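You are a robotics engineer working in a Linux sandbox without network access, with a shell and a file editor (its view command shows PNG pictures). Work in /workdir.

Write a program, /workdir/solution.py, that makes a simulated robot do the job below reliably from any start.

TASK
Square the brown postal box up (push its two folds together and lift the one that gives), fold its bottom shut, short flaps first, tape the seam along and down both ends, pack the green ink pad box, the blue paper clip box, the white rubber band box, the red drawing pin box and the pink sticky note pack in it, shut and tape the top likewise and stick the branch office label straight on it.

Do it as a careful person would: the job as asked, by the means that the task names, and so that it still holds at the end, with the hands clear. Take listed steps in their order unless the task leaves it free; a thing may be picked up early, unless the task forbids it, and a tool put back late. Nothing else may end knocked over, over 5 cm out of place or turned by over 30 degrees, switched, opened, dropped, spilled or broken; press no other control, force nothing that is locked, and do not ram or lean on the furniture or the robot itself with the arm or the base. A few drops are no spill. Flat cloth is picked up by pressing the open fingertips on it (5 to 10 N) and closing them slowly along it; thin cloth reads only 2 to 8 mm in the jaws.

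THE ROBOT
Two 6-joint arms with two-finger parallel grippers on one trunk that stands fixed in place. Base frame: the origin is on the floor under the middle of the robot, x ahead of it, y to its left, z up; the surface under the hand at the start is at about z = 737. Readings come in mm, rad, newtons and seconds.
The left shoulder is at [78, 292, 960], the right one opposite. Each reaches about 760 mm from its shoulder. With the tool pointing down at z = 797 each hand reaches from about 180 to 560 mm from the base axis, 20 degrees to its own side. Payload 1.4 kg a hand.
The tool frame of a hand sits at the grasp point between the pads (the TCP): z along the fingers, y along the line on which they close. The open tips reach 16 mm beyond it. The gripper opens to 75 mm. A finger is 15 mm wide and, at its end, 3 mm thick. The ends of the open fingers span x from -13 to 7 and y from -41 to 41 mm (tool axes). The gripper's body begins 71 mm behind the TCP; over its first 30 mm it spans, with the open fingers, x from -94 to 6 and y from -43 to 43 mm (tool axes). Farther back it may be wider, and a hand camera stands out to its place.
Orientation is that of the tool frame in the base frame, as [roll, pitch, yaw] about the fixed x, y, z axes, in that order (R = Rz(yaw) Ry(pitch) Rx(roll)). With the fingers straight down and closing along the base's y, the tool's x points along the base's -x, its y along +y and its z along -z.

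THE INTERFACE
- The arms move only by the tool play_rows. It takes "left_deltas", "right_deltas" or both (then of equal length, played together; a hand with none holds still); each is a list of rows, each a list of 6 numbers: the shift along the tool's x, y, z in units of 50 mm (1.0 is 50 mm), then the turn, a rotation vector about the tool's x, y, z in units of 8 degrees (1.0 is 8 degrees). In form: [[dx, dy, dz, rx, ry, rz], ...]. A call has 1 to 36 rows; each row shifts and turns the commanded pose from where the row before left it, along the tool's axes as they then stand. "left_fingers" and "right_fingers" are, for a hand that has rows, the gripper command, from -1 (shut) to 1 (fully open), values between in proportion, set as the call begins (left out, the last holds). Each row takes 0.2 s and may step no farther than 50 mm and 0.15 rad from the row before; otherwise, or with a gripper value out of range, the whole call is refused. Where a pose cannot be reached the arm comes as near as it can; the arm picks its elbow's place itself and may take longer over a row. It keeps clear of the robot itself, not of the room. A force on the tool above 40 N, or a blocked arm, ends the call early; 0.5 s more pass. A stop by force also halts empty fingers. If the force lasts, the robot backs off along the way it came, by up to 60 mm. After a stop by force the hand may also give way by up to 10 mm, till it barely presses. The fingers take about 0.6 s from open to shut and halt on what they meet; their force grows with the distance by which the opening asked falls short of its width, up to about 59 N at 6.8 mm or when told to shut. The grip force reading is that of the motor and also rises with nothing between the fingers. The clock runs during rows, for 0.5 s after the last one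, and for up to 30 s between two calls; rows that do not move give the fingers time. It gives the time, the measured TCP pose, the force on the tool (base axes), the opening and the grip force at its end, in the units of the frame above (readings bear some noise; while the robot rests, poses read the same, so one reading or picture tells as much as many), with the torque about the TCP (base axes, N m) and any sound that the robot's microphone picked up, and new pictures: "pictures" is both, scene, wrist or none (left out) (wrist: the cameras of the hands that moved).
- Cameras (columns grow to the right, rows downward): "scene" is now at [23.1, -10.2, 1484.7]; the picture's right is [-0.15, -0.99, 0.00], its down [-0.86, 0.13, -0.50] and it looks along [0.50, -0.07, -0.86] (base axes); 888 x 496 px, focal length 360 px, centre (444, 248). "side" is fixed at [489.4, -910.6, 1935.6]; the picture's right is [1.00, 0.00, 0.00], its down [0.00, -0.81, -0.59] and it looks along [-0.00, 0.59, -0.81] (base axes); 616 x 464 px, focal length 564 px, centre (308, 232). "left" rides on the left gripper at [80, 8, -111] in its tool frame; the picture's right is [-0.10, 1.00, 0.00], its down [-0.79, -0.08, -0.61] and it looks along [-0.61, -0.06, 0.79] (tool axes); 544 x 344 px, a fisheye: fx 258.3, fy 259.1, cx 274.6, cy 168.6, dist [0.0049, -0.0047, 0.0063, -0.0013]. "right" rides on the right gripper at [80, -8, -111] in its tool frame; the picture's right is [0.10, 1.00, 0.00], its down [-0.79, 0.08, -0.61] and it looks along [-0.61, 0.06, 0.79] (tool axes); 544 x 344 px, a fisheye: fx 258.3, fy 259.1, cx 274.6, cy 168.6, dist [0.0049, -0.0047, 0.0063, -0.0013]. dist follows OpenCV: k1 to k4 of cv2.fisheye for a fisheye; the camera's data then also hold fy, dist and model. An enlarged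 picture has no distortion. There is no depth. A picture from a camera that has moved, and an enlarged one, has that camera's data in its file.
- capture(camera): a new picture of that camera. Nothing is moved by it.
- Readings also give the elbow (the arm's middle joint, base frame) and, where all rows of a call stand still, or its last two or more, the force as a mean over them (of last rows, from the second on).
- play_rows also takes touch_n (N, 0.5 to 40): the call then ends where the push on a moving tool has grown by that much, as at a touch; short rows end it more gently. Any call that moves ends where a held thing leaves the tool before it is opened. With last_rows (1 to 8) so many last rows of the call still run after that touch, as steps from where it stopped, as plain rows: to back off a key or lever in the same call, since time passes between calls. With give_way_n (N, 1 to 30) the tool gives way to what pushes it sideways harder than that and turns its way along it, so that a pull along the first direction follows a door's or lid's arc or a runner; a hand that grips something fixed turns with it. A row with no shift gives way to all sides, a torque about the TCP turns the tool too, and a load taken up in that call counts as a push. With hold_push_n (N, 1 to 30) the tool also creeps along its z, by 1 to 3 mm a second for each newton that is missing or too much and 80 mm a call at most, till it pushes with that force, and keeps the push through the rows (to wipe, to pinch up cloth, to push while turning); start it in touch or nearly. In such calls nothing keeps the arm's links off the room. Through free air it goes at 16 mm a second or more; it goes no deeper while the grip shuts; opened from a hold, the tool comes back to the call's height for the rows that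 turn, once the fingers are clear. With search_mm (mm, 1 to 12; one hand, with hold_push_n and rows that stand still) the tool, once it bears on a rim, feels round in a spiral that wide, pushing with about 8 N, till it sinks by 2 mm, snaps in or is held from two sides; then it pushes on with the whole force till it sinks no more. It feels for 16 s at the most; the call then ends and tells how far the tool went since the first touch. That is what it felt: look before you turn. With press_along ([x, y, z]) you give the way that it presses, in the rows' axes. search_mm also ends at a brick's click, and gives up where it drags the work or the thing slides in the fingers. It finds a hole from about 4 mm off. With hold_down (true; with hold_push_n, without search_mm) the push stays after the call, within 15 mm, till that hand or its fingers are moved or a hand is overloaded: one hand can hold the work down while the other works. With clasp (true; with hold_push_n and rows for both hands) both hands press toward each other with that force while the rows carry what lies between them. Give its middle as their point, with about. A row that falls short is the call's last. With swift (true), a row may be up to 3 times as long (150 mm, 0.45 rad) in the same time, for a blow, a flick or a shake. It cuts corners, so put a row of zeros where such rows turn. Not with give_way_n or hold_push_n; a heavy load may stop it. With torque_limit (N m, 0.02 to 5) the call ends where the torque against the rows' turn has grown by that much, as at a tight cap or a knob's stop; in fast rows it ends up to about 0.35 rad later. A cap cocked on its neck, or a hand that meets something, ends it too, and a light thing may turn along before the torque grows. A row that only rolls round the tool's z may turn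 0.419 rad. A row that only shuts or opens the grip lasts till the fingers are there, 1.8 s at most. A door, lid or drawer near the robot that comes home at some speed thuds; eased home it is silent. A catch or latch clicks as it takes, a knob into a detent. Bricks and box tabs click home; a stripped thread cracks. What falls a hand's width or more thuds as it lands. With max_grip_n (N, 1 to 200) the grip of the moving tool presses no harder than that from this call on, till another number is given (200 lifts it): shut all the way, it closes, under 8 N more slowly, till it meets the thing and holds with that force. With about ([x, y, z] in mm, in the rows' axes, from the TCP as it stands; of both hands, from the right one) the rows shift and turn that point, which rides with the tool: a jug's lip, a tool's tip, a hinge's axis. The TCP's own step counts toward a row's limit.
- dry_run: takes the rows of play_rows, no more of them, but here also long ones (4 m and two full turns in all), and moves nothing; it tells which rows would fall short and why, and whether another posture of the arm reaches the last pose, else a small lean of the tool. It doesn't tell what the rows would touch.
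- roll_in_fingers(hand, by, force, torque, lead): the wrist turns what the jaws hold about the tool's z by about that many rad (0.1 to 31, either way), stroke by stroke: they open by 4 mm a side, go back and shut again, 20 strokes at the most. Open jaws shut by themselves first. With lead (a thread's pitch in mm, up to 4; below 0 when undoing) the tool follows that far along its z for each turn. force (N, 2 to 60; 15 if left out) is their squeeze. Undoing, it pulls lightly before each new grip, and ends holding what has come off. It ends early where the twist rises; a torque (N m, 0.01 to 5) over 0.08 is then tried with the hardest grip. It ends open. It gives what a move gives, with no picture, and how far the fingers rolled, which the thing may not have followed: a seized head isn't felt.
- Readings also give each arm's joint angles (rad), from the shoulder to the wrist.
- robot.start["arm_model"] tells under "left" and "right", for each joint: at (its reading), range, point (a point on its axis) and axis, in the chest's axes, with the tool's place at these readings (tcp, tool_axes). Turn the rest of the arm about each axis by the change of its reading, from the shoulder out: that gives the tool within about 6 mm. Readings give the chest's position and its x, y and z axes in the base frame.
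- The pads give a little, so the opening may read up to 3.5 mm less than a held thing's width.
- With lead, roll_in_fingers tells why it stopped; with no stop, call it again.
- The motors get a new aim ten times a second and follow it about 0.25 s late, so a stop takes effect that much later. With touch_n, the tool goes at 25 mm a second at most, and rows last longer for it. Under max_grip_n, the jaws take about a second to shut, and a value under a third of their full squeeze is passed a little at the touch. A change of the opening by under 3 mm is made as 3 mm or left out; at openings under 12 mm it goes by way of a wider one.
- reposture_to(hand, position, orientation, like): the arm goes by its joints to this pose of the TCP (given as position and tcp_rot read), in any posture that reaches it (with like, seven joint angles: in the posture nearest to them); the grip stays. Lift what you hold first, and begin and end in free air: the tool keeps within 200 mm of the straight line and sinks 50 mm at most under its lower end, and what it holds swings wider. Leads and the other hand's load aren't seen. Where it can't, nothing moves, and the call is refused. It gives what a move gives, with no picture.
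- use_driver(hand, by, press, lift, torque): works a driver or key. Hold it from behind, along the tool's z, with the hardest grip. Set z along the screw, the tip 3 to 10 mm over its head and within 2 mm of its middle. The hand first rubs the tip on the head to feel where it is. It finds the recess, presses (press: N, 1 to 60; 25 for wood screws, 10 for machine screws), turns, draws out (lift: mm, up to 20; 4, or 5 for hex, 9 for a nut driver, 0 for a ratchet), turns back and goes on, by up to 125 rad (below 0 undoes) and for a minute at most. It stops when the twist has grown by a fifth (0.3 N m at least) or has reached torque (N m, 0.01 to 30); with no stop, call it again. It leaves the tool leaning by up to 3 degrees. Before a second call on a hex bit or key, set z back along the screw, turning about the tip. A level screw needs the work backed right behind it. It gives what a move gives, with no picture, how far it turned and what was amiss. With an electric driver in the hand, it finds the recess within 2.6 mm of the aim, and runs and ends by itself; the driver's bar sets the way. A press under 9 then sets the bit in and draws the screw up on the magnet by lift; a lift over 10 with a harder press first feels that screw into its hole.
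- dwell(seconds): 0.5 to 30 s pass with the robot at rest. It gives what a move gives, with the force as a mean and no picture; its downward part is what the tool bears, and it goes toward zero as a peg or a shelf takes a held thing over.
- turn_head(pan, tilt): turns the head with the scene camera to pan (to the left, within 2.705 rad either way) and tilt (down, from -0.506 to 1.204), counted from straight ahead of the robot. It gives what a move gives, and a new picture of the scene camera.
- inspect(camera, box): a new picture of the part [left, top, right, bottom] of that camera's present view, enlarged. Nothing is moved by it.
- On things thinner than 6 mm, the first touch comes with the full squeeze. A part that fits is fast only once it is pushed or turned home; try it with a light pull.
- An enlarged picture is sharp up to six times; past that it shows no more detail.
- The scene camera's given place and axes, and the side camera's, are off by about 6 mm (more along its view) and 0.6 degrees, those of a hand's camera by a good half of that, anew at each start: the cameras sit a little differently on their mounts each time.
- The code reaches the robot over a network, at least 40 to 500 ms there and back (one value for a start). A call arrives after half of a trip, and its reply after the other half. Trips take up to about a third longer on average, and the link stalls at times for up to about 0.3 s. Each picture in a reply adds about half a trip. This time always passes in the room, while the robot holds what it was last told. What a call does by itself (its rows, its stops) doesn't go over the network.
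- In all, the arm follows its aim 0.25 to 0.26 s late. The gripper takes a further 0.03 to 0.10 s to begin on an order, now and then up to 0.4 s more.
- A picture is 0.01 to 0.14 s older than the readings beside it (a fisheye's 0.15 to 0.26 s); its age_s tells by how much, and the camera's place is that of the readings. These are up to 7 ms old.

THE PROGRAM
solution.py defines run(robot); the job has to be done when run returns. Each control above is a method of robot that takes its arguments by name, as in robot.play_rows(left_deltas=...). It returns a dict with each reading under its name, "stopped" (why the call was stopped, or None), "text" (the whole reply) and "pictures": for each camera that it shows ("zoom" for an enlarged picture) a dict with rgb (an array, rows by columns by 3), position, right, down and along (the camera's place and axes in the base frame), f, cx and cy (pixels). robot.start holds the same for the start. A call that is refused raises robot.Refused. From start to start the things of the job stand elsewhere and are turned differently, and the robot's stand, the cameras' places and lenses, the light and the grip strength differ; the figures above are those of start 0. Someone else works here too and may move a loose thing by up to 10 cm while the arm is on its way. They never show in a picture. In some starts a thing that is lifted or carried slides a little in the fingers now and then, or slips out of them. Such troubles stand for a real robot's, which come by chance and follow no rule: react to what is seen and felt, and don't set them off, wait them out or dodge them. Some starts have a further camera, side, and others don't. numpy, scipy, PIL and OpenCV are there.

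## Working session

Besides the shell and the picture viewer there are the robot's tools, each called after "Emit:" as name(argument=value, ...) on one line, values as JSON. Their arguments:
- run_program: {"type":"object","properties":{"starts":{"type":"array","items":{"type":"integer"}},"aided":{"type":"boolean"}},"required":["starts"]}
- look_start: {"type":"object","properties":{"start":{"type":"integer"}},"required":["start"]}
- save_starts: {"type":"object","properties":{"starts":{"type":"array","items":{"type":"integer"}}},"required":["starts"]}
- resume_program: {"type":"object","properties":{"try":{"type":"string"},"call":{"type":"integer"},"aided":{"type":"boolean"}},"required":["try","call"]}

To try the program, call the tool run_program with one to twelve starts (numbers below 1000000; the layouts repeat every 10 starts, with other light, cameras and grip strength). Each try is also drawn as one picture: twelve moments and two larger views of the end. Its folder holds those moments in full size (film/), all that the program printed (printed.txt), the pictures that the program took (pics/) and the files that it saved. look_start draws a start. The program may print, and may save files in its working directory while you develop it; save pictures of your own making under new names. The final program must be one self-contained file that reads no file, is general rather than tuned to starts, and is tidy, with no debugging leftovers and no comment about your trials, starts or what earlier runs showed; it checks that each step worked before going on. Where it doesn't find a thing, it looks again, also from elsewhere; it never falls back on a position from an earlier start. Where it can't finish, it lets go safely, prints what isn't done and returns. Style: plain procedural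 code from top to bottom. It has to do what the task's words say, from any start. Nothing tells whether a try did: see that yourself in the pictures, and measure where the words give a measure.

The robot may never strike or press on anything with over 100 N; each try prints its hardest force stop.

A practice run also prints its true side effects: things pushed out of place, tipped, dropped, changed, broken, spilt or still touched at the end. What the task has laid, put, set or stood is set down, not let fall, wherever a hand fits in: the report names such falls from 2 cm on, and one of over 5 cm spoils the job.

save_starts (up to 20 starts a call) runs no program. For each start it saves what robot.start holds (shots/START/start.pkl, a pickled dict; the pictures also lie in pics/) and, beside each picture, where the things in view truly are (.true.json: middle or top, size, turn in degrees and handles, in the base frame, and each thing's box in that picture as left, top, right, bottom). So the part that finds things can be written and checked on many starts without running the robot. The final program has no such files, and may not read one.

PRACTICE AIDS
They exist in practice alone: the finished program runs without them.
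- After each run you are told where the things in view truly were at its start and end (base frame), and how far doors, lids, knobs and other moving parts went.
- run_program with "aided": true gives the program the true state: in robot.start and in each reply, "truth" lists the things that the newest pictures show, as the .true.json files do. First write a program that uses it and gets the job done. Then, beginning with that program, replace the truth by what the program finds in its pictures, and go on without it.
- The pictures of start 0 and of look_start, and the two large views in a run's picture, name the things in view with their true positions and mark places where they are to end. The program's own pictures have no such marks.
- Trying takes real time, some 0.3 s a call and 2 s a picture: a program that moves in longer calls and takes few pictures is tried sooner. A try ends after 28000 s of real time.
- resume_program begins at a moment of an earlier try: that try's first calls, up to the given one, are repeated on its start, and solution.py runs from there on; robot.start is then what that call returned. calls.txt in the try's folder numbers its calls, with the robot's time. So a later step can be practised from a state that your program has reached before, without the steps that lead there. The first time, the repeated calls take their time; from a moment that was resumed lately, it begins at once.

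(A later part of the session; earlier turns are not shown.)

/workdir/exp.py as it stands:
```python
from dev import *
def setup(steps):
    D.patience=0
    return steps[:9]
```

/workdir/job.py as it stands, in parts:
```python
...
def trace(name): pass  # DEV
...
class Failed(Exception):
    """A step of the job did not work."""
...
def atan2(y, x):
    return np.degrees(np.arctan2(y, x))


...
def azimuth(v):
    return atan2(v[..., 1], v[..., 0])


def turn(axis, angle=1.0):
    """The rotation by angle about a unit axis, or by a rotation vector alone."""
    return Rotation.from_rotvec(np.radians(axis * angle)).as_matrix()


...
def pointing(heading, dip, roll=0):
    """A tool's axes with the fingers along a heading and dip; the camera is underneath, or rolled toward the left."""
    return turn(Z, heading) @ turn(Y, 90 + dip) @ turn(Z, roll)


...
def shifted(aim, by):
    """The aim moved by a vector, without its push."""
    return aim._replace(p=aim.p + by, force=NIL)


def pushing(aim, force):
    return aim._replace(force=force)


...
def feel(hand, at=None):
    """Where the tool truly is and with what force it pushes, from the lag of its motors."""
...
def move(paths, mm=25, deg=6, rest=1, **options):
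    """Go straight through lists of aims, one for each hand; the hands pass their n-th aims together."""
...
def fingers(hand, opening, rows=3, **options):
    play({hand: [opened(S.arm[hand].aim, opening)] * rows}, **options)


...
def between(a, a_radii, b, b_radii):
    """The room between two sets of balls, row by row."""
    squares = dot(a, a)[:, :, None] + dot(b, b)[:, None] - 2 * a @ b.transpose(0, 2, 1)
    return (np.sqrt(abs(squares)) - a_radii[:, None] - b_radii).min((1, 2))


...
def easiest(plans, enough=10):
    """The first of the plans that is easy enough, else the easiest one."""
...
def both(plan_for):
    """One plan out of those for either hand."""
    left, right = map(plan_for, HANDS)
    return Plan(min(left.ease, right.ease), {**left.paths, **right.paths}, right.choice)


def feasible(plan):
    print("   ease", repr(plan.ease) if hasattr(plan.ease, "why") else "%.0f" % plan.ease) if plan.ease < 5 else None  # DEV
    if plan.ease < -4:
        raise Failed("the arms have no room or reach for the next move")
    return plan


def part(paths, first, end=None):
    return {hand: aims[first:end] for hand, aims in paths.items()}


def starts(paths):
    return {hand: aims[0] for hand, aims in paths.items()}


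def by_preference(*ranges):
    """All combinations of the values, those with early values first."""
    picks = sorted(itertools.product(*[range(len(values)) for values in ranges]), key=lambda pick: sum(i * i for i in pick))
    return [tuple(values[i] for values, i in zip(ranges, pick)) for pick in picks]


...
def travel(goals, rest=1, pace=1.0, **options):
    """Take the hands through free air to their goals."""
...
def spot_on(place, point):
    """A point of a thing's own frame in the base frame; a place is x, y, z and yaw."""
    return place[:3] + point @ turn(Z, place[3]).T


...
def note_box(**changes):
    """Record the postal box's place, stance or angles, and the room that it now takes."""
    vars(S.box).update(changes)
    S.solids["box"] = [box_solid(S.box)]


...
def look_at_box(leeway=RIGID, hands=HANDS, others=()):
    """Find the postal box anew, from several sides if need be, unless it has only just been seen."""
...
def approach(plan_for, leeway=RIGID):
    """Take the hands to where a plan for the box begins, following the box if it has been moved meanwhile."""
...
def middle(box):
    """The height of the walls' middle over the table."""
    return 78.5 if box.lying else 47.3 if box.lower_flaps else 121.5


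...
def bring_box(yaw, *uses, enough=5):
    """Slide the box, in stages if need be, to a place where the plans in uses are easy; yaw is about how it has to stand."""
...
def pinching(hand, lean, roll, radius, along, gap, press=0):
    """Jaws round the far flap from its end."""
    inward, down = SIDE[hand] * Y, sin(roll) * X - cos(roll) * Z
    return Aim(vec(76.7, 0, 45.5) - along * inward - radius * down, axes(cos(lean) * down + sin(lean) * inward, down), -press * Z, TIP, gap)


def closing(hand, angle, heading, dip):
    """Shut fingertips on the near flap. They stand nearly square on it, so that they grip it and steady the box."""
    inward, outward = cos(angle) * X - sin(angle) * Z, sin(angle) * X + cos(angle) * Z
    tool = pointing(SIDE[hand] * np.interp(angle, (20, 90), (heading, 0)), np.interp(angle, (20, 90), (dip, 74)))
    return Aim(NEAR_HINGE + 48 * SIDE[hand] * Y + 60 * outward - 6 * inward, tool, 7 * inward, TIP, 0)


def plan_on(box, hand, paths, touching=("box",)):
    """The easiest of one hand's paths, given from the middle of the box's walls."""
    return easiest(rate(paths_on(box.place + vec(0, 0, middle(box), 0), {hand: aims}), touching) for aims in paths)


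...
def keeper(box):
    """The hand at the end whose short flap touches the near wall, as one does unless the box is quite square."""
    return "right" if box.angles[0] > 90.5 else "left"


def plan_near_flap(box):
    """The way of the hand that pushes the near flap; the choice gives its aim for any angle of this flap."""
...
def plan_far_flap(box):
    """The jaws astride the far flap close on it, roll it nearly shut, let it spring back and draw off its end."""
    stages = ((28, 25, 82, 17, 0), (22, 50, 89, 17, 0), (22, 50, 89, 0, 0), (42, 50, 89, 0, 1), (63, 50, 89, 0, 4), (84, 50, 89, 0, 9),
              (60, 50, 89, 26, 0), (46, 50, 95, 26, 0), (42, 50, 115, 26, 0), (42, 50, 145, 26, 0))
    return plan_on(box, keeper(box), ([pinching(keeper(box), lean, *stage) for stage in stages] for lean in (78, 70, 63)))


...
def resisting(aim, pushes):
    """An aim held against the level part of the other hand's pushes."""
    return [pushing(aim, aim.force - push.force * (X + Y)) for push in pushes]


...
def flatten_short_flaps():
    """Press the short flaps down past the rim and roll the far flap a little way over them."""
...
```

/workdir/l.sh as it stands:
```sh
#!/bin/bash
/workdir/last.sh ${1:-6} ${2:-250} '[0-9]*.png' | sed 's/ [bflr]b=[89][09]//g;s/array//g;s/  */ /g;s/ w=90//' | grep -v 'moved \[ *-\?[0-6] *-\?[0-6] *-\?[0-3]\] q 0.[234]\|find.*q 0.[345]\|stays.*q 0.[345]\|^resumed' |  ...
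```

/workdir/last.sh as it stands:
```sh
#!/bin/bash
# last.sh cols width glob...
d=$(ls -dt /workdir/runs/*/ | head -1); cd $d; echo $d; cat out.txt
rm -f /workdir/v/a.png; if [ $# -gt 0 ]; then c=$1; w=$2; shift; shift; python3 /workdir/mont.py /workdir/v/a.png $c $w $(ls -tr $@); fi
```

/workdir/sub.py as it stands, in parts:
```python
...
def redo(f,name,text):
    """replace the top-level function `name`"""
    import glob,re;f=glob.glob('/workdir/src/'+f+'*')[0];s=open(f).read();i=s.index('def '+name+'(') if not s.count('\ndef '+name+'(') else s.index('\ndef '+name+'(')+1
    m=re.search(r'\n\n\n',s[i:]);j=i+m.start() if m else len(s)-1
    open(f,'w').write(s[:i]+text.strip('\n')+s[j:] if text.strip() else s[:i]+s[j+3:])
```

```bash
cd /workdir && cat src/62_carry.py; sed -n 1,30p src/60_square.py; cat mock.py
```

```text
# ---------------------------------------------------------------- turning and tipping the box between both hands

def middle(box):
    """The height of the walls' middle over the table."""
    return 78.5 if box.lying else 47.3 if box.lower_flaps else 121.5


def limp(box):
    """Whether the box is still a mere tube, which shears."""
    return not box.lower_flaps and box.angles[2] < 20


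def moved(box, place, tip=0):
    """The box as it will be at another place, tipped away from the robot by 0, 90 or 180 degrees."""
    box = SimpleNamespace(**{**vars(box), "place": place})
    if tip and not box.lying:
        box.lower_flaps, box.angles = 90, 90 * WALLS
    box.lying ^= tip == 90
    return box


def within_table(points):
    """How far points lie within what is known of the table."""
    return min(cv2.pointPolygonTest(S.table_top, (float(x), float(y)), True) for x, y, _ in points)


LATTICE = np.mgrid[-1:1:5j, -1:1:7j, -1:1:5j].reshape(3, -1).T


def box_room(box, poses):
    """The room that the box has at these poses of its middle, the last of them on the table."""
    low, high = extent(box)
    body = (low + high) / 2 + LATTICE * (high - low) / 2 - middle(box) * Z
    swept = np.array([centre + body @ R.T for centre, R in poses])
    return min(room_round(swept, ("box",), 5).min(), within_table(swept[-1, [0, 4, 30, 34, -35, -31, -5, -1]]) + 45)


def sweep(box, place, tip):
    """The box's poses on its way to a place, and the room that it has on this way."""
    end, poses = moved(box, place, tip), []
    for share in np.linspace(0, 1, 7):
        x, y, _, yaw = box.place + (place - box.place) * share
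        height = middle(box) * cos(tip * share) + middle(end) * sin(tip * share)
        poses.append((vec(x, y, S.table + height), turn(Z, yaw) @ turn(Y, tip * share)))
    return poses, box_room(box, poses[1:]) + max(5, 8 - box_room(box, poses[:1]))


def plan_raising(box, place):
    """One hand pinches the upper flap of the lying box and stands it on its far end, or leads the standing box by this flap."""
    poses, room = sweep(box, place, 90 * box.lying)
    poses = poses if box.lying else [(centre, R @ turn(Y, 90)) for centre, R in poses]

    def plan(hand, heading, dip, along):
        point = vec(-88, -SIDE[hand] * along - 150 * cos(box.angles[0]), 150 * sin(box.angles[0]) - 73)
        tool = pointing(SIDE[hand] * heading, 0, -90 * SIDE[hand])
        held = [Aim(centre + R @ point, R @ turn(Y, max(dip - 15 * i, 0)) @ tool, gap=0) for i, (centre, R) in enumerate(poses)]
        free = [[opened(shifted(held[end], -back * poses[end][1][:, 0]), 44) for back in (62, 0)] for end in (0, -1)]
        lifted = [shifted(aim, 8 * Z) for aim in held[1:]]
        return rate({hand: free[0] + held[:1] + lifted + [pushing(held[-1], -1.5 * Z)] + free[1][::-1]}, ("box",), hand)
    styles = by_preference((25, 40, 10, 52), (0, 10, 20), (0, 40), HANDS[::-1])
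    plan = easiest(plan(style[-1], *style[:-1]) for style in styles if room > -4)
    return plan._replace(ease=min(plan.ease, room))


def wall_tools(hand, grips, swinging):
    """The ways in which a hand can set its shut fingertips on a wall.

    They grip the card only if they stand nearly square to it, and let it swing only if they touch it with a corner.
    """
    inward, rolls = SIDE[hand] * Y, range(-30, 151, 15)
    slants = range(25, 76, 10) if not grips else (17,) if swinging else (8, 17)
    spins = vec(-35, -15, 15, 35, 145, 165, 195, 215) if grips and swinging else np.arange(0, 360, 30)
    tools = np.array([axes(cos(slant) * inward + sin(slant) * (cos(roll) * X - sin(roll) * Z), inward) for slant in slants for roll in rolls])
    tools = (tools[:, None] @ turn(Z, spins[:, None])).reshape(-1, 3, 3)
    balls, radii = (HAND_BALLS[:, :3] - TIP) @ tools.transpose(0, 2, 1), HAND_BALLS[:, 3]
    return tools[((balls @ inward + radii < 0) | (balls @ Z - radii > 85) & (not swinging)).all(1)]


def corner_tools(hand, spin):
    """The ways in which a hand can set its open fingers astride the corner of the upright box that lies spin off its y axis."""
    inward, leans = SIDE[hand] * Y, (-0.05, 0.15, 0.35, 0.6, 0.9, 1.3, 1.8)
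    pointings = [unit(a * (inward + X) + b * (inward - X) - Z) for a in leans for b in leans]
    tools = np.array([axes(z, np.cross(across, z)) for z in pointings for across in (X, -X)])
    balls = np.vstack([HAND_BALLS] + [(FINGER_BALLS[3:] + vec(0, 22, 0, 0)) * vec(1, side, 1, 1) for side in (1, -1)])
    centres = ((balls[:, :3] - TIP) @ tools.transpose(0, 2, 1) - 118 * inward + 75 * Z) @ turn(Z, spin).T
    return tools[(distance(Solid(NIL, np.eye(3), vec(78.5, 113.5, 160)), centres) - balls[:, 3]).min(1) > -6]


# Of two hands on opposite walls, one has to grip; the other merely pushes.
SLIDING_TOOLS, SWINGING_TOOLS = [[{hand: wall_tools(hand, hand == gripping, swinging) for hand in HANDS} for gripping in HANDS]
                                 for swinging in (False, True)]
CORNER_TOOLS = {spin: {hand: corner_tools(hand, spin) for hand in HANDS} for spin in (-33, 33)}


def plan_clasp(stations, room, tools, spin, width, force=10, opening=0):
    """Both hands squeeze the box between them, along its y axis turned by spin, and take the point midway through the stations."""
    stations = np.array(stations[:1] * 2 + stations + stations[-1:] * 2)
    turns, free = turn(Z, stations[:, 3:] + spin), np.pad(np.zeros(len(stations) - 4), 2, "linear_ramp", end_values=2)[:, None]
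    plan = Plan(min(room, 12), {})
    for hand in sorted(HANDS, key=lambda hand: len(tools[hand])):
        inwards, R, best = turns @ (SIDE[hand] * Y), turns @ tools[hand][:, None], Plan(-np.inf, {})
        points = stations[:, :3] - inwards * (width / 2 + 1.5) - (free > 1) * (16 * inwards + (14 + opening) * R[..., 2])
        corners = vec(0, 0, 15) + vec(8, 3, 0) * np.tanh(8 * SIDE[hand] * tools[hand][:, 1])
        margins = joints_at(hand, points - dot(R, corners[:, None, None]), R)[1].min(1)
        for i in np.argsort(-margins)[:40]:
            if min(margins[i], plan.ease) <= max(best.ease, -8):
                break
            aims = [Aim(*pose, corners[i], opening) for pose in zip(points[i], R[i], force * inwards * (free == 0))]
            best = easiest((best, rate({hand: aims}, ("box",))), np.inf)
        plan = Plan(min(plan.ease, best.ease), {**plan.paths, **best.paths})
        if plan.ease < -8:
            break
    return plan


def plan_sliding(box, place):
    """The box is led by a flap while it is limp, between two walls once its bottom is folded, and by two corners once that is taped."""
    if limp(box):
        return plan_raising(box, place)
    poses, room = sweep(box, place, 0)
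    stations = [np.r_[centre + (28 if box.lower_flaps else 12) * Z, azimuth(R[:, 0])] for centre, R in poses]
    if box.lower_flaps or box.angles[1] == 90:
        return easiest(plan_clasp(stations, room, tools, spin, 230, 7, 44) for spin, tools in CORNER_TOOLS.items())
    stations[-1][3] += np.clip(place[3] - box.place[3], -2, 2)  # it lags as it is turned
    return easiest(plan_clasp(stations, room, tools, *way) for way in ((0, 227), (-90, 157)) for tools in SLIDING_TOOLS)


def plan_overturning(box, place):
    """Lifted off its middle by shut fingertips, the box swings past its side. It is then rolled over its bottom edge."""
    arc = [vec(-95, 0, 180)] + [vec(130 * sin(angle) - 78.5, 0, 130 * cos(angle)) for angle in (-8, 8, 22, 35, 48, 60)]
    stations = [np.r_[spot_on(box.place, vec(-35, 0, middle(box) - 22)), box.place[3]]] + [np.r_[spot_on(place, point), place[3]] for point in arc]
    room = sweep(box, place, 0)[1]
    return easiest(plan_clasp(stations, room, tools, 0, 227) for tools in SWINGING_TOOLS)


MOVES = {0: plan_sliding, 90: plan_raising, 180: plan_overturning}


def best_place(near, sway, *eases, tries=500):
    """A place about as far as sway from near, at which the least of these measures of ease is high enough, or highest."""
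    random, leaders, eases = np.random.default_rng(0), [Plan(-np.inf, {}, near)] * 4, list(eases)
    for attempt in range(tries):
        refining = attempt > tries / 5 and attempt % 2
        centre = leaders[random.integers(4)].choice if refining else near
        place, least = centre + sway * random.normal(size=4) * random.choice((0.1, 0.3) if refining else (1, 1.8)) * min(1, attempt / 40), np.inf
        rival = next((i for i, leader in enumerate(leaders) if (abs(leader.choice - place) <= sway).all()), -1)
        for ease in eases:
            least = min(least, ease(place))
            if least <= leaders[rival].ease:
                break
        else:
            leaders[rival] = Plan(least, {}, place)
            leaders.sort(key=lambda leader: -leader.ease)
        if leaders[0].ease >= 10 - 5 * attempt / tries:
            break
    return leaders[0]


def place_for(yaw, uses, tip=0):
    """A place about where the box lay flat, at which the plans in uses are easy; if tip is given, it is tipped there."""
    eases = [lambda place, use=use: use(moved(S.box, place, tip)).ease for use in (plan_standing, *uses)]
    eases += [lambda place: MOVES[tip](S.box, place).ease] * bool(tip)
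    return feasible(best_place(np.r_[S.home[:3], yaw], vec(45, 55, 0, 15), *eases))


def plan_standing(box):
    return Plan(box_room(box, [(box.place[:3] + middle(box) * Z, turn(Z, box.place[3]))]), {})


def next_stage(goal):
    """The goal, or a place on the way to it, to which the box can be slid in one move."""
    here = S.box.place
    places = [here + (goal - here) * share for share in (1, 0.55, 0.35)]
    stage = easiest((Plan(plan_sliding(S.box, place).ease, {}, place) for place in places), enough=4)
    if stage.ease < 2:
        legs = [lambda place: plan_sliding(S.box, place).ease, lambda place: plan_sliding(moved(S.box, place), goal).ease]
        stage = easiest((stage, best_place((here + goal) / 2, vec(30, 30, 0, 10), *legs, tries=60)))
    return feasible(stage).choice


def bring_box(yaw, *uses, enough=5):
    """Slide the box, in stages if need be, to a place where the plans in uses are easy; yaw is about how it has to stand."""
    goal = None
    for _ in range(6):
        ease = min(use(S.box).ease for use in uses)
        if ease < enough:
            goal = goal or place_for(yaw, uses)
        if ease >= enough or ease >= min(goal.ease - 3, 3):
            feasible(Plan(ease, {}))  # DEV
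            return
        carry(next_stage(goal.choice))
    raise Failed("the box did not get to where it can be worked on")


def carry(place, tip=0):
    """Take the box to a place, tipping it on the way, and see how it has come to stand."""
    paths = approach(lambda: MOVES[tip](S.box, place), 12 * WALLS * limp(S.box))
    start, stances = S.box.place, [moved(S.box, place, angle) for angle in range(0, tip + 1, 90)]
    (carry_clasped if len(paths) == 2 else carry_pinched)(paths)
    note_box(**vars(stances[-1]))
    look_at_box(12 * WALLS * limp(S.box), others=stances[:-1])
    if not tip and norm(S.box.place - place) > max(15, 0.7 * norm(start - place)):
        raise Failed("the box did not come along")


def carry_clasped(paths):
    width = norm(paths["left"][1].p - paths["right"][1].p) - 2
    for first, end, rest in ((1, 3, 1), (3, 4, 4), (4, 7, 0), (7, -2, 2)):
        move(part(paths, first, end), mm=9, deg=4, rest=rest)
        print("   span %.1f" % (span() - width), end="")  # DEV
        if abs(span() - width) > 16:
            break
    trace("carried")  # DEV
    holds = {hand: S.arm[hand].aim for hand in HANDS}
    move({hand: [shifted(aim, NIL), shifted(aim, -16 * unit(aim.force) - (14 + aim.gap) * aim.R[:, 2])] for hand, aim in holds.items()}, mm=12)


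def carry_pinched(paths):
    hand, = paths
    move(part(paths, 1, 2), mm=15)
    fingers(hand, 0, rows=5, max_grip_n=25)
    gripped = 1 < gap(hand) < 9
    if gripped:
        move(part(paths, 3, -2), mm=14, deg=5)
    trace("raised")  # DEV
    fingers(hand, 44)
    move({hand: [paths[hand][-1 if gripped else 0]]})
# ---------------------------------------------------------------- squaring the box up

def approach(plan_for, leeway=RIGID):
    """Take the hands to where a plan for the box begins, following the box if it has been moved meanwhile."""
    expected = np.inf
    for _ in range(4):
        look_at_box(leeway)
        paths, confirmed = feasible(plan_for()).paths, norm(S.box.place - expected) < 6
        views, expected = look_from(starts(paths)), S.box.place
        stays = fit_box(views + [close_up("scene", S.solids["box"][0].centre, 240)], RIGID) and norm(S.box.place - expected) < 14
        if stays or confirmed:
            note_box(place=expected)
            return paths
    raise Failed("the postal box does not stay in its place")


def fold_tool(hand, lean, tilt):
    """Fingers leaning away from the robot and tilted toward the box, so that one corner of their tips leads."""
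    return turn(Y, -lean) @ turn(X, SIDE[hand] * tilt) @ pointing(0, 90, SIDE[hand] * 15)


def shearing(hand, lean, angle, shift):
    """A hand's aim on its fold, in the lying box's frame, with the walls at this angle and the box shifted."""
    along, onward = sin(angle) * Z - cos(angle) * Y, cos(angle) * Z + sin(angle) * Y
    force = onward * np.interp(angle, (S.box.angles[0], S.box.angles[0] + 18, 112, 135), (0, 4.2, 4.2, 8))
    force -= along * np.interp(angle, (10, 35, 50, 80), (18, 14, 11, 8))
    if hand == "left":
        lift = np.clip((angle - 65) / 15, 0, 1)  # the fingertip would stick if it slid on the table
        point, tilt, force = vec(0, 110, 9 * lift), 30, -force * Y - 2 * (1 - lift) * Z
    else:
"""kinematic mock of the whole job on the true layouts: python3 mock.py [-v] layouts..."""
from off import *
import json,io
V='-v' in sys.argv
def truth(n):
    T={}
    for m in(n,n+10,n+20,n+30):
        for f in glob.glob(f'/workdir/shots/{m}/pics/*.true.json'):
            j=json.load(open(f))
            for t in (j if isinstance(j,list) else j['things']): T.setdefault(t['name'].replace('brown postal box ',''),t)
    return T
LAY={0:(417,-60,-99,359,-502,-75),1:(568,119,-65,605,-331,-74),2:(469,143,-76,580,-300,-52),3:(478,71,-102,406,-366,-100),4:(556,168,-80,691,-254,-83),5:(402,53,-83,471,-401,-57),6:(457,-46,-87,492,-503,-90),7:(441,-59,-105,344,-509,-75),8:(458,-89,-111,320,-496,-99),9:(481,-118,-94,451,-566,-80)}
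M=SimpleNamespace()
def why(covers):
    r={'arms':between(*covers['left'],*covers['right']).min()}
    for h,(c,ra) in covers.items():
        r[h[0]+'self']=between(c[:,:10],ra[:10],c[:,14:],ra[14:]).min()
        for n in S.solids:
            k=slice(4,23) if n=='box' or n in M.touch else slice(4,None)
            for so in S.solids[n]:
                if n=='box' and M.nobox: continue
                r[h[0]+':'+n[:6]]=min(r.get(h[0]+':'+n[:6],99),(distance(so,c[:,k])-ra[k]).min())
    return r
def play(paths,**o):
    M.rows+=max(map(len,paths.values()))+3.5;M.calls+=1;S.reply=[];cov={}
    for h in HANDS:
        a=paths.get(h,[S.arm[h].aim]);q,m=joints_for(h,a);cov[h]=cover(h,q,[x.gap for x in a])
        i=m.argmin();j=np.minimum(q[i]-JOINT_MIN,JOINT_MAX-q[i]);k=h[0]+(f'q{j.argmin()+1}' if j.min()<=m[i] else 'reach');M.r[k]=min(M.r.get(k,99),m[i])
        S.arm[h].q,S.arm[h].aim=q[-1],a[-1]
        if a[-1].gap is not None: M.was[h]=S.arm[h].gap or M.was[h];S.arm[h].gap=a[-1].gap
    for k,v in why(cov).items(): M.r[k]=min(M.r.get(k,99),v)
job.play=play;job.settle=lambda *a,**k:None;job.feel=lambda h,at=None:S.arm[h].aim;job.close_up=lambda *a:None
job.look_from=lambda g:(job.travel({**{h:resting(h) for h in HANDS if not S.arm[h].load},**g}),[])[1];job.fit_box=lambda v,l,*a:(l[0]>50 and note_box(angles=90*WALLS),True)[1];job.find=lambda t,*a,**k:S.place[t.name]
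off_fit=job.fit;job.fit=lambda v,s,g,*a:Fit(g,1,1);D.trace=False;job.gap=lambda h:3 if M.was[h]==44 else 21.8 if h=='right' else M.was[h]-20
for name in ('bare_stretches','check_tape','check_packed','check_label','check_grip'): setattr(job,name,lambda *a,**k:None)
def setup(n):
    T=truth(n);vars(S).clear();S.table=T['green ink pad box']['centre'][2]-19;S.place={};S.box_seen=0;S.reply=1;L=LAY[n];M.was={h:75 for h in HANDS}
    S.solids={"robot": solids_of([PLATFORM, MAST], np.zeros(4))}
    S.arm={h:SimpleNamespace(error=USUAL_ERROR,load=None,gap=75,heading=np.zeros(6),q=vec(*SURVEY[-1])) for h in HANDS}
    for h in HANDS: p=posture(h,S.arm[h].q);S.arm[h].aim=Aim(p.p,p.R,at=NIL)
    for g in GOODS: t=T[g.name];job.note(g,vec(*t['centre'][:2],S.table+8,wrap(t['yaw']+90,180)))
    G={0:(357,-327,-9),1:(577,-171,13),4:(603,-110,15),6:(447,-336,2),8:(382,-359,-10),9:(448,-388,-5)}.get(n,(*spot_on(vec(*L[:2],0,L[2]+90),vec(0,-280,0))[:2],L[2]+90));t=T.get('red tape gun',dict(centre=G,yaw=G[2]));job.note(GUN,vec(*t['centre'][:2],S.table,t['yaw']));job.note(LABEL,vec(*L[3:5],S.table,L[5]+90))
    c=vec(*L[:2],S.table,L[2]+90);S.box=SimpleNamespace(place=np.r_[spot_on(c,75*Y),c[3]],lying=True,lower_flaps=0,angles=2*WALLS);note_box();note_homes()
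    g=np.array([S.place[x.name] for x in GOODS]);S.solids['wall']=solids_of([(0,410,2000,400,-500,1000)],g.mean(0))
    S.solids['card']=solids_of([(300,0,200,460,0,100),(340,0,200,460,0,200),(380,0,200,460,0,290)],c)
class E(float):
    def __repr__(s): return '%d%s'%(max(s,-99),s.why)
    def __add__(s,o): return mk(float(s)+o,s.why)
def mk(v,w): e=E(v);e.why=w;return e
_rate=job.rate
def rate(paths,touching=(),choice=None,load=None):
    P=_rate(paths,touching,choice,load);r={};cov={}
    for h,a in paths.items():
        q,m=joints_for(h,a);i=m.argmin();j=np.minimum(q[i]-JOINT_MIN,JOINT_MAX-q[i]);k=j.argmin()
        r[h[0]+(f'q{k+1}'+'-+'[int(q[i,k]>(JOINT_MIN+JOINT_MAX)[k]/2)] if j.min()<=m[i] else 'reach')+f'@{i}']=m[i]-1
        if P.ease<-15 and m.min()<-15: break
        cov[h]=c,ra=cover(h,q,[x.gap for x in a],load if h=='right' else None)
        def put(n,v): r[f'{h[0]}:{n}@{v.argmin()}']=v.min()
        put('self',between(c[:,:10],ra[:10],c[:,14:],ra[14:]));c,ra=c[:,4:],ra[4:]
        for n in S.solids:
            if n not in touching: put(n[:3],np.min([(distance(s,c)-ra).min(1) for s in S.solids[n]],0))
        put('table',(c[...,2]-ra-S.table)[:,ra>(9 if 'table' in touching else 0)].min(1))
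    if len(cov)==2: put('arms',between(*cov['left'],*cov['right']))
    return P._replace(ease=mk(P.ease,min(r,key=r.get)))
job.rate=rate
def room(box,poses):
    low,high=extent(box);B=np.array([c+((low+high)/2+LATTICE*(high-low)/2-middle(box)*Z)@R.T for c,R in poses]);b=B[-1]
    r={n[:4]:min(distance(s,B).min() for s in S.solids[n])-5 for n in S.solids if n!='box'};r['edge']=within_table(b[[0,4,30,34,-35,-31,-5,-1]])+45
    k=min(r,key=r.get);return mk(r[k],k)
job.box_room=room
def boxat(x,y,yaw,lower=0,angles=90*WALLS): return SimpleNamespace(place=vec(x,y,S.table,yaw),lying=False,lower_flaps=lower,angles=angles)
def at(n,i): vars(S).clear();vars(S).update(pickle.load(open(f'/tmp/m_{n}_{i}.pkl','rb')))
def bare():
    for n in list(S.solids):
        if n!='robot': del S.solids[n]
if __name__=='__main__':
  for n in [int(a) for a in sys.argv[1:] if a!='-v'] or range(10):
    setup(n);M.rows=M.calls=0;print('L',n,S.home.round());t0=time.time()
    for i,(name,fn,*a) in list(enumerate(STEPS))[1:]:
        pickle.dump(vars(S),open(f'/tmp/m_{n}_{i}.pkl','wb'));M.r={};M.touch=[GUN.name] if 'gun' in fn.__name__ or 'tape' in fn.__name__ else [];M.nobox=any(k in fn.__name__ for k in('pack','fold_','square','stand','overt','set_for','turn_f','turn_b','tape'));t=time.time();err=''
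        try:
            with contextlib.redirect_stdout(io.StringIO()) as o: fn(*a)
        except Failed as e: err='FAILED '+str(e)[:20]+' @'+','.join(f.name for f in traceback.extract_tb(e.__traceback__)[2:-1])+' '
        err+=' '.join(dict.fromkeys(l.split()[-1] for l in o.getvalue().split('\n') if 'ease' in l))
        low={k:int(v) for k,v in M.r.items() if v<-2.9 and not ('pack_n' in fn.__name__ and k[2:5] in 'pin whi blu red gre')}
        if V or low or err: print(f'  {i} {fn.__name__} {(S.box.place-S.home)[[0,1,3]].round().astype(int)} {time.time()-t:.0f}s',low or '',err)
        if 'FAILED' in err: break
    print(f'  sim {M.rows*.2:.0f}s calls {M.calls} cpu {time.time()-t0:.0f}s')
```

```bash
cd /workdir && ./ed <<'EOF'
redo('64','closing','''def closing(hand, angle, heading, dip, along=48):
    """Shut fingertips on the near flap, along from its middle toward the other hand, from which the gripper's body turns away.

    They stand nearly square on the flap, so that they grip it and steady the box.
    """
    inward, outward, share = cos(angle) * X - sin(angle) * Z, sin(angle) * X + cos(angle) * Z, max(angle - 20, 0) / 70
    tool = pointing(SIDE[hand] * heading, dip + 44 * share, SIDE[hand] * (heading + 30) * share)
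    return Aim(NEAR_HINGE + along * SIDE[hand] * Y + 60 * outward - 6 * inward, tool, 7 * inward, TIP, 0)
''')
sub('64','by_preference((15, 0, 30, 45), (30, 40, 20))','by_preference((15, 30, 0, 45), (30, 22, 38))')
redo('64','plan_far_flap','''def plan_far_flap(box):
    """One hand pinches the far flap from its end. When the other holds the near flap shut, it rolls the far one down."""
    _, near, far = box.angles[:3]

    def rolling(hand, lean, most):
        stages = ((far, 145, 36), (far, 89, 36), *[(far, 89, 0)] * 3, (42, 89, 0, 1), (63, 89, 0, 4), (84, 89, (84 - most) // 2, 9),
                  (60, 89, 26), (46, 95, 26), (42, 145, 26))
        return [pinching(hand, lean, roll, 50, *rest)._replace(R=pinching(hand, lean, min(roll, most), 50, *rest).R) for roll, *rest in stages]

    def holding(hand, *style):
        aims = [closing(hand, angle, *style, -10) for angle in (near - 28, near - 12, near, 70, 90)]
        return [shifted(aim, NIL) for aim in aims[:3]] + aims[3:4] + [pushing(aims[4], -11 * Z)] * 7 + [shifted(aims[4], rise * Z) for rise in (0, 75)]

    def plan(hand):
        ways = {hand: (rolling(hand, *style) for style in by_preference((78, 70, 63), (84, 66))),
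                OTHER[hand]: (holding(OTHER[hand], *style) for style in by_preference((30, 15, 45, 0), (22, 30, 12)))}
        return both(lambda either: plan_on(box, either, ways[either]))._replace(choice=hand)
    return easiest(map(plan, HANDS))
''')
redo('64','shut_near_flap','''def shut_near_flap():
    """One hand leaves the far flap and pushes the near one down, never aiming far ahead of it."""
    _, paths, aim_at = feasible(plan_near_flap(S.box))
    holder, pusher = keeper(S.box), OTHER[keeper(S.box)]
    hold, held = S.arm[holder].aim, feel(holder).p
    draw_back(pusher)
    hinge, angle, vigour = spot_on(S.box.place, NEAR_HINGE + middle(S.box) * Z), 0, 1
    travel(starts(paths), rest=0)
    move({pusher: [shifted(aim_at(angle), NIL)]}, mm=10, rest=0)
    for _ in range(10):
        goal = min(angle + 26, 90)
        aim = pushing(aim_at(goal), vigour * aim_at((angle + goal) / 2).force)
        move({pusher: [aim], holder: resisting(hold, [aim])}, mm=7, rest=2)
        x, _, z = (feel(pusher).p - (feel(holder).p - held) * (X + Y) - hinge) @ turn(Z, S.box.place[3])
        angle = atan2(x, z) + 4
        print("   goal %.0f angle %.0f r %.0f vigour %.1f" % (goal, angle, np.hypot(x, z), vigour))  # DEV
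        vigour = max(vigour + (goal - angle) / 50, 1)
        if not 25 < np.hypot(x, z) < 88 or vigour > 2.4:
            break
        if angle > 76:
            move({pusher: [pushing(aim_at(90), -11 * Z)], holder: [hold]}, mm=7)
            trace("near")  # DEV
            draw_back(holder)
            return move({pusher: [shifted(aim_at(90), rise * Z) for rise in (0, 75)]}, mm=10)
    raise Failed("the near flap did not go down")
''')
sub('64','''def shut_near_flap():''','''def draw_back(hand):
    aim = S.arm[hand].aim
    move({hand: [shifted(aim, -back * aim.R[:, 2]) for back in (5, 85)]}, mm=18, rest=0)


def shut_near_flap():''')
redo('64','fold_flaps','''def check_flap(index, *expected):
    """See that a long flap stays folded by itself."""
    note_box(angles=vec(90, *expected))
    look_at_box(vec(5, 50, 50, 45, 45))
    if S.box.angles[index] < 32:
        raise Failed("the long flap did not stay down")


def fold_near_flap():
    """Shut the short flaps, then the near one. It would jam on the short flap that touches it, so that one is kept down."""
    look_at_box(vec(5, 50, 50, 45, 45))
    if S.box.angles[1] < 32:
        bring_box(azimuth(S.home), *FOLDING, enough=-1)
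        flatten_short_flaps()
        shut_near_flap()
        check_flap(1, 45, 12, 70, 70)


def fold_far_flap():
    look_at_box(vec(5, 50, 50, 45, 45))
    bring_box(azimuth(S.home), plan_far_flap, enough=-1)
    paths = approach(lambda: plan_far_flap(S.box))
    roller = max(HANDS, key=lambda hand: paths[hand][0].gap)
    move(part(paths, 1, 2), mm=14)
    fingers(roller, 0, rows=5, max_grip_n=35)
    if not 1 < gap(roller) < 9:
        raise Failed("the far flap is not between the fingers")
    pushes = paths[OTHER[roller]][2:5]
    move({OTHER[roller]: pushes, roller: resisting(paths[roller][2], pushes)}, mm=7, rest=2)
    trace("held")  # DEV
    move(part(paths, 5, 8), mm=5, deg=4, rest=2)
    trace("far")  # DEV
    move(part(paths, 8), mm=14)
    check_flap(2, 45, 42, 85, 85)
''')
sub('90','''(f"folding the {end} shut", fold_flaps),''','''(f"folding the near {end} flap", fold_near_flap),
            (f"folding the far {end} flap", fold_far_flap),''')
sub('20','''                S.reply = S.robot.reposture_to(hand=hand, position=S.reply[hand + "_position"], orientation=S.reply[hand + "_tcp_rot"])''','''                with contextlib.suppress(S.robot.Refused):
                    S.reply = S.robot.reposture_to(hand=hand, position=S.reply[hand + "_position"], orientation=S.reply[hand + "_tcp_rot"])''')
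sub('00','import itertools\n','import contextlib\nimport itertools\n')
sub('30','''[between(*covers["left"], *covers["right"])] if''','''[between(*covers["left"], *covers["right"]) - 15] if''')
EOF
cat src/70_tape.py; sed -i 's/steps\[:9\]/steps[:10]/' exp.py
```

```text
# ---------------------------------------------------------------- taping

ROLLER = vec(141.5, -50.5, 29)
GUN_BALLS = np.array([(x, -17.7, 29, 20) for x in (-140, -110, -80, -45)] + [(122, -38, 29, 28)]
                     + [(36.5 + x, 8.5 + y, 29, 30) for x in (-20, 20) for y in (-20, 20)])
# The gun lies with its handle toward the robot and can only be taken with the camera over the handle.
# The wrist reaches round both ends of the box only with the camera toward the roller, so the gun is turned first.
PLAIN_GRIP = Aim(vec(-52, -17.7, 26), pointing(0, 75), NIL, NIL, 60)
WORKING_GRIP = Aim(vec(-52, -17.7, 26), pointing(0, 88, 180), NIL, NIL, 60)


def gun_load(grip):
    return Load(GUN, grip, 4.3, (vec(8, -5, 29) - grip.p) @ grip.R, np.c_[(GUN_BALLS[:, :3] - grip.p) @ grip.R, GUN_BALLS[:, 3]])


def rolling(along, height, lean, force=NIL):
    """The gun's roller over the seam, from the middle of the box's top; the handle leans forward."""
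    gun = axes(-X, -cos(lean) * Z - sin(lean) * Y)
    return Aim(vec(0, along, height), gun @ WORKING_GRIP.R, force, (ROLLER - WORKING_GRIP.p) @ WORKING_GRIP.R, 0)


PRESS, TAB = 4.5, 60
FIRST_END = [rolling(-142, -TAB, 0), rolling(-126, -TAB, 0), rolling(-125.5, -TAB, 0, PRESS * Y), rolling(-125.5, -8, 5, PRESS * Y)]
FIRST_HALF = [rolling(-126, -6, 5), rolling(-123, 10, 8), rolling(-108, 14, 10), rolling(-106, 12, 10, -PRESS * Z), rolling(10, 12, 5, -PRESS * Z)]
SECOND_HALF = [FIRST_HALF[-1], rolling(106, 12, 30, -PRESS * Z)]
SECOND_END = [rolling(108, 14, 40), rolling(123, 10, 52), rolling(127, -6, 55), rolling(125.5, -8, 55, -PRESS * Y), rolling(125.5, -TAB, 55, -PRESS * Y)]
CUTTING = [rolling(130, -TAB, 30, -PRESS * Y), rolling(135, -TAB, 30), rolling(180, 25 - TAB, 25)]


def plan_taping(box):
    """The gun's stroke; the left hand first holds both flaps shut, then steadies the box from beside the seam."""
    top = box.place + vec(0, 0, middle(box) + 47.3, 0)

    def plan(stroke, holds):
        alone = rate(paths_on(top, {"right": stroke}), ("box", GUN.name), load=gun_load(WORKING_GRIP))
        if alone.ease < -4:
            return alone
        return easiest(rate(paths_on(top, {"left": [hold] * len(stroke), "right": stroke}), ("box", GUN.name), load=gun_load(WORKING_GRIP)) for hold in holds)

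    first = plan(FIRST_END + FIRST_HALF, (Aim(vec(0, 78, 4), pointing(heading, dip), -21 * Z, TIP, 75)
                                          for heading, dip in by_preference((-95, -110, -80), (45, 35, 55))))
    second = plan(SECOND_HALF + SECOND_END + CUTTING, (Aim(vec(60, along, 4), pointing(heading, dip), -18 * Z, TIP, 0)
                                                       for along, heading, dip in by_preference((20, -20), (-150, -130, -170, -115), (35, 45, 25))))
    return Plan(min(first.ease, second.ease), {}, (first.paths, second.paths))


def over(aim, height=60):
    return shifted(aim, height * Z)


def gun_rest():
    """A place near its own at which the gun lies turned for the working grip, out of the box's way."""
    home = S.gun_home

    def plan(x, y, spin):
        place = home + vec(0, 0, 0, spin)
        place[:3] += spot_on(home, PLAIN_GRIP.p + vec(x, y, 0)) - spot_on(place, PLAIN_GRIP.p)
        balls = spot_on(place, GUN_BALLS[:, :3])
        room = min(room_round(balls, (GUN.name,), GUN_BALLS[:, 3] + 6), within_table(balls[3:]) + 30)
        if room > -4:
            grips = [aim_on(place, grip) for grip in (PLAIN_GRIP, WORKING_GRIP)]
            room = min(room, rate({"right": grips + [over(grip) for grip in grips]}, (GUN.name, "table")).ease, 10)
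        return Plan(room + norm(balls - S.home[:3]).min() / 40 - 5, {}, place)
    return feasible(easiest((plan(*choice) for choice in itertools.product(range(-100, 161, 20), range(-140, 41, 20), range(40, 111, 10))), np.inf)).choice


def reach_for(thing, hand, grip, back):
    """Take a hand to where its way to a grip on a thing begins, following the thing if it has been moved meanwhile."""
    expected = np.inf
    for _ in range(4):
        look_for(thing, hand)
        confirmed, expected = norm(S.place[thing.name] - expected) < 5, S.place[thing.name]
        views = look_from({hand: aim_on(expected, shifted(grip, back))})
        place, _, quality = fit(views, lambda _: np.array([thing.faces]), expected, vec(20, 20, 3, 10), 600)
        print("   stays", place - expected, "q %.2f" % quality)  # DEV
        if confirmed or quality > 0.25 and norm(place - expected) < 7:
            return aim_on(expected, grip)
    raise Failed(f"the {thing.name} does not stay in its place")


def take_gun(grip):
    aim = reach_for(GUN, "right", grip, 70 * Z)
    move({"right": [over(aim, 30), aim]}, mm=15)
    settle("right")
    fingers("right", 0, max_grip_n=200)
    print("   gun gap", gap("right"))  # DEV
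    if not 16 < gap("right") < 27:
        move({"right": [aim, over(aim)]})
        raise Failed("the fingers missed the tape gun's handle")
    S.arm["right"].load = gun_load(grip)
    del S.solids[GUN.name]


def set_down(hand, place):
    """Lower what a hand holds on to a place just below, and leave it there."""
    thing, grip = S.arm[hand].load[:2]
    aim = opened(aim_on(place, grip), 0)
    move({hand: [over(aim, 12), aim]}, mm=8)
    S.arm[hand].load = None
    note(thing, place)
    move({hand: [aim, opened(aim, grip.gap)]}, rest=2)
    move({hand: [over(S.arm[hand].aim)]})


def put_back(hand):
    thing, grip = S.arm[hand].load[:2]
    travel({hand: over(opened(aim_on(S.place[thing.name], grip), 0), 70)}, pace=0.7)
    set_down(hand, S.place[thing.name])


def plan_gun_grip(grip, *places):
    aims = [aim_on(place, grip) for place in places]
    return rate({"right": aims + [over(aim) for aim in aims]}, (GUN.name, "table"), grip)


def turn_gun(place):
    """Lift the gun a little and lay it down at a place near by."""
    grip = easiest(plan_gun_grip(grip, S.place[GUN.name], place) for grip in (PLAIN_GRIP, WORKING_GRIP)).choice
    take_gun(grip)
    move({"right": [over(S.arm["right"].aim, 15)]}, mm=8)
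    move({"right": [over(opened(aim_on(place, grip), 0), 15)]}, mm=12, deg=5)
    set_down("right", place)


def put_gun_home():
    turn_gun(S.gun_home)
    look_for(GUN, "right")
    miss = S.place[GUN.name] - S.gun_home
    if norm(miss[:2]) > 25 or abs(wrap(miss[3])) > 15:
        raise Failed("the tape gun is not back in its place")


TAPE_TINT = vec(0.17, -0.3, 0)


def bare_stretches():
    """Look along the seam and down both ends; returns how many of these three stretches are seen to lack tape."""
    top = S.box.place + vec(0, 0, middle(S.box) + 47.3, 0)
    views = look_at({hand: spot_on(top, -80 * SIDE[hand] * Y) for hand in HANDS}, 330, swings={"right": (65, 50, 30, 0)})
    stretches = [(Z, np.arange(-100, 101, 10)[:, None] * Y)] + [(end, 114 * end - np.arange(8, 30, 3)[:, None] * Z) for end in (Y, -Y)]
    bare = 0
    for normal, line in stretches:
        shares = []
        for view in views:
            points = spot_on(top, line[:, None] + vec(0, -45, 45)[:, None] * X)
            pixels = project(view, points)
            facing = unit(view.p - points[:, 0]) @ turn(Z, top[3]) @ normal
            seen = (sample(np.float32(~arm_mask(view)), pixels) > 0.9).all(1) & (facing > 0.25)
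            colour = sample(tints(view), pixels) @ TAPE_TINT / dot(TAPE_TINT, TAPE_TINT)
            if seen.mean() > 0.5:
                shares.append((colour[:, 0] - colour[:, 1:].mean(1) > 0.4)[seen].mean())
                print("   tape", normal.astype(int), "%.1f %.1f" % (shares[-1], np.median(colour[:, 0] - colour[:, 1:].mean(1))), end="")  # DEV
        bare += max(shares, default=1) < 0.8
    return bare


def tape_seam():
    """Roll one strip up the right end, along the seam and down the left end."""
    if plan_gun_grip(WORKING_GRIP, S.place[GUN.name]).ease < -2:
        turn_gun(gun_rest())
    look_at_box(vec(0, 40, 40, 0, 0))
    bring_box(azimuth(S.home) + 55, plan_taping, enough=-1)
    first, second = feasible(plan_taping(S.box)).choice
    take_gun(WORKING_GRIP)
    move({"right": [over(S.arm["right"].aim, 90)]}, mm=15)
    travel({"right": first["right"][0], "left": over(first["left"][0], 70)}, pace=0.7)
    midway = level(S.box.place[3]) * 38 * (sin(S.box.angles[1]) - sin(S.box.angles[2]))  # between the flaps' edges
    move({"left": [shifted(first["left"][0], midway + rise * Z) for rise in (60, 30)] + first["left"][:1]}, mm=8)
    trace("held")  # DEV
    move({"right": first["right"], "left": resisting(first["left"][0], first["right"])}, mm=7, deg=4)
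    trace("half")  # DEV
    move({"left": [over(first["left"][0], 0), over(first["left"][0], 40)]})
    travel({"left": over(second["left"][0], 30)}, rest=0)
    move({"left": [over(second["left"][0], 0), second["left"][0]]}, mm=10)
    move({"right": second["right"], "left": resisting(second["left"][0], second["right"])}, mm=7, deg=4)
    trace("taped")  # DEV
    note_box(angles=90 * (WALLS + FLAPS))
    move({"left": [over(second["left"][0], 0), over(second["left"][0], 40)]})
    travel({"left": resting("left")})
    put_back("right")
    look_at_box(vec(0, 45, 45, 0, 0))
    if min(S.box.angles[1:3]) < 75 or bare_stretches():
        raise Failed("the tape does not hold the seam from end to end")
    note_box(angles=90 * (WALLS + FLAPS))
```

Emit:
resume_program(try="079_start3", call=79, aided=true)

```text
start 3: the program ran to its end; ended at 538 s after 101 calls; force stops 0; side effects: none; picture: runs/092_start3/film.png
truly, at the start (base frame, mm): green ink pad box middle [517.0, 435.0, 769.0], turned -92.0 degrees; brown postal box inside top [455.0, 153.0, 828.0], turned -102.0 degrees; blue paper clip box middle [407.0, 438.0, 771.0], turned -92.0 degrees; white rubber band box middle [582.0, 343.0, 773.0], turned -92.0 degrees; red drawing pin box middle [400.0, 348.0, 772.0], turned -92.0 degrees; pink sticky note pack middle [488.0, 345.0, 774.0], turned -92.0 degrees; branch office label middle [406.0, -366.0, 825.0], turned -100.0 degrees; brown postal box back bottom flap middle [381.0, 16.0, 761.0], turned to 0.0 degrees (shut 90.0, open 0.0); brown postal box right bottom flap middle [377.0, -19.0, 754.0], turned to -0.0 degrees (shut 90.0, open 0.0); brown postal box back wall middle [463.0, -2.0, 761.0], turned to 178.0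 degrees (shut 90.0, open 0.0); brown postal box right wall middle [455.0, -36.0, 754.0], turned to 2.0 degrees (shut 90.0, open 0.0); brown postal box front bottom flap middle [412.0, 163.0, 752.0], turned to 0.0 degrees (shut 90.0, open 0.0); brown postal box left bottom flap middle [423.0, 196.0, 758.0], turned to 0.0 degrees (shut 90.0, open 0.0); brown postal box left wall middle [501.0, 179.0, 758.0], turned to 2.0 degrees (shut 90.0, open 0.0); brown postal box back top flap middle [545.0, -19.0, 761.0], turned to 0.0 degrees (shut 90.0, open 0.0); brown postal box right top flap middle [534.0, -52.0, 754.0], turned to -0.0 degrees (shut 90.0, open 0.0)
truly, at the end (base frame, mm): brown postal box middle [452.0, -1.0, 871.0], turned -20.0 degrees; green ink pad box middle [517.0, 435.0, 769.0], turned -92.0 degrees; brown postal box inside top [478.0, 71.0, 911.0], turned -20.0 degrees; blue paper clip box middle [407.0, 438.0, 771.0], turned -92.0 degrees; white rubber band box middle [582.0, 343.0, 773.0], turned -92.0 degrees; red drawing pin box middle [400.0, 348.0, 772.0], turned -92.0 degrees; pink sticky note pack middle [488.0, 345.0, 774.0], turned -92.0 degrees; branch office label middle [406.0, -366.0, 825.0], turned -100.0 degrees; brown postal box left bottom flap middle [409.0, 96.0, 913.0], turned to 90.0 degrees (shut 90.0, open 0.0); brown postal box front bottom flap middle [465.0, 35.0, 917.0], turned to 90.3 degrees (shut 90.0, open 0.0); brown postal box left wall middle [373.0, 110.0, 871.0], turned to 89.5 degrees (shut 90.0, open 0.0); brown postal box back bottom flap middle [492.0, 107.0, 917.0], turned to 90.3 degrees (shut 90.0, open 0.0); brown postal box right bottom flap middle [548.0, 46.0, 913.0], turned to 90.0 degrees (shut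 90.0, open 0.0); brown postal box back wall middle [505.0, 143.0, 871.0], turned to 90.5 degrees (shut 90.0, open 0.0); brown postal box left top flap middle [373.0, 110.0, 791.0], turned to -0.0 degrees (shut 90.0, open 0.0); brown postal box front top flap middle [452.0, -1.0, 788.0], turned to -0.0 degrees (shut 90.0, open 0.0)
truly, parts that move: brown postal box back bottom flap turns from 90 (shut) to 0 (open) degrees: 0 at the start, -0.4 to 90.3 on the way, 90.3 at the end; brown postal box right bottom flap turns from 90 (shut) to 0 (open) degrees: -0 at the start, -0 to 109.4 on the way, 90 at the end; brown postal box back wall turns from 90 (shut) to 0 (open) degrees: 178 at the start, 90.5 to 178 on the way, 90.5 at the end; brown postal box right wall turns from 90 (shut) to 0 (open) degrees: 2 at the start, 2 to 89.5 on the way, 89.5 at the end; brown postal box front bottom flap turns from 90 (shut) to 0 (open) degrees: 0 at the start, -1.1 to 90.3 on the way, 90.3 at the end; brown postal box left bottom flap turns from 90 (shut) to 0 (open) degrees: 0 at the start, 0 to 115.6 on the way, 90 at the end; brown postal box left wall turns from 90 (shut) to 0 (open) degrees: 2 at the start, 2 to 89.5 on the way, 89.5 at the end; brown postal box back top flap turns from 90 (shut) to 0 (open) degrees: 0 at the start, -0.5 to 1.9 on the way, 1.9 at the end
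```

```bash
cd /workdir && ./l.sh 6 220
```

```text
/workdir/runs/092_start3/
== 5 fold_near_flap call 79 t 250.6
83 short [-0.3 2.9 1.7] yaw+0.1 w=87 lb=115 rb=109 | l[ -7 4 -14]F[ 1 0 -4] r[ -7 -3 -10]F[ 1 0 -5]
87 rolled [-7.3 2.2 1.7] yaw+0.1 w=87 bb=29 lb=106 rb=100 | l[-4 -1 -1]F[ 1 2 -7] r[-5 0 4]F[ 2 0 -10]
 goal 26 angle 27 r 64 vigour 1.0
 goal 53 angle 58 r 63 vigour 1.0
 goal 84 angle 89 r 62 vigour 1.0
95 near [-3.4 1. 2.7] yaw+2.1 w=87 bb=27 lb=106 | l[-3 0 0]F[ 0 2 -8] r[ 2 -4 -1]F[ -1 0 -10]
 box [432 25 -2 88 51 12 84 88] moved [10 8 4] q 0.34 99 true [-3. 1.2 1.7] yaw-0.0 w=88 bb=12 fb=50 lb=88 rb=85
== 6 fold_far_flap call 98 t 299.1
105 held [-4.7 0.8 1.7] yaw+0.5 w=88 bb=11 | r[ 0 -1 -1]F[ -1 0 -10]
108 far [-5.6 1. 1.7] yaw+0.4 w=88 bb=78 | l[2 1 4]F[ -1 0 -10] r[-1 0 -1]F[ 0 0 -11]
 box [442 26 -1 88 53 40 91 88] moved [10 1 1] q 0.35 111 true [-2.9 2.7 1.7] yaw-0.0 w=87 bb=40 fb=52 lb=88 rb=88
== 7 turn_for_taping call 110 t 337.1
 span 1.8 span -1.6 span -1.5 span -0.2118 carried [18.1 29.4 2.4] yaw+37.2 w=89 fb=51 lb=87 rb=86 | l[-1 1 -2]F[ 7 -9 1] r[-5 1 -5]F[-7 6 3]
 span -0.9 span -2.4 span -2.2 span -2.8129 carried [19.7 3.1 3.4] yaw+36.1 w=89 bb=40 fb=51 lb=87 rb=86 | l[-14 -7 -6]F[-2 -9 -1] r[ 9 -10 3]F[1 9 0]
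 box [480 73 70 88 53 40 91 88] moved [-1 -3 6] q 0.29 132 true [-2.6 3.2 1.8] yaw+0.2 w=89 bb=40 fb=51 lb=87 rb=86
== 8 tape_seam call 131 t 399.5
 gun gap 21.9
 stays [-1.7 -1.9 -2.9 -0.6] q 0.25
 gun gap 21.9
160 held [-6.3 1.7 1.7] yaw-0.0 w=89 bb=87 | l[ 0 10 -1]F[ 1 -2 -23]
163 half [-9.1 1.8 1.7] yaw-0.1 w=89 | l[-1 7 -2]F[ 0 -1 -22] r[ 7 -4 -3]F[-1 0 -3]
169 taped [-1.7 1.9 1.7] yaw+0.1 w=89 | l[-7 -9 5]F[ 0 0 -21]
Trouble with taping the bottom: the tape does not hold the seam from end to end.
179 in tape_seam
180 trouble [-2.5 2.8 1.8] yaw+0.3 w=89 |
ENOUGH Error
heard 161:rrrr 162:r 167:rrrr 168:snap
```

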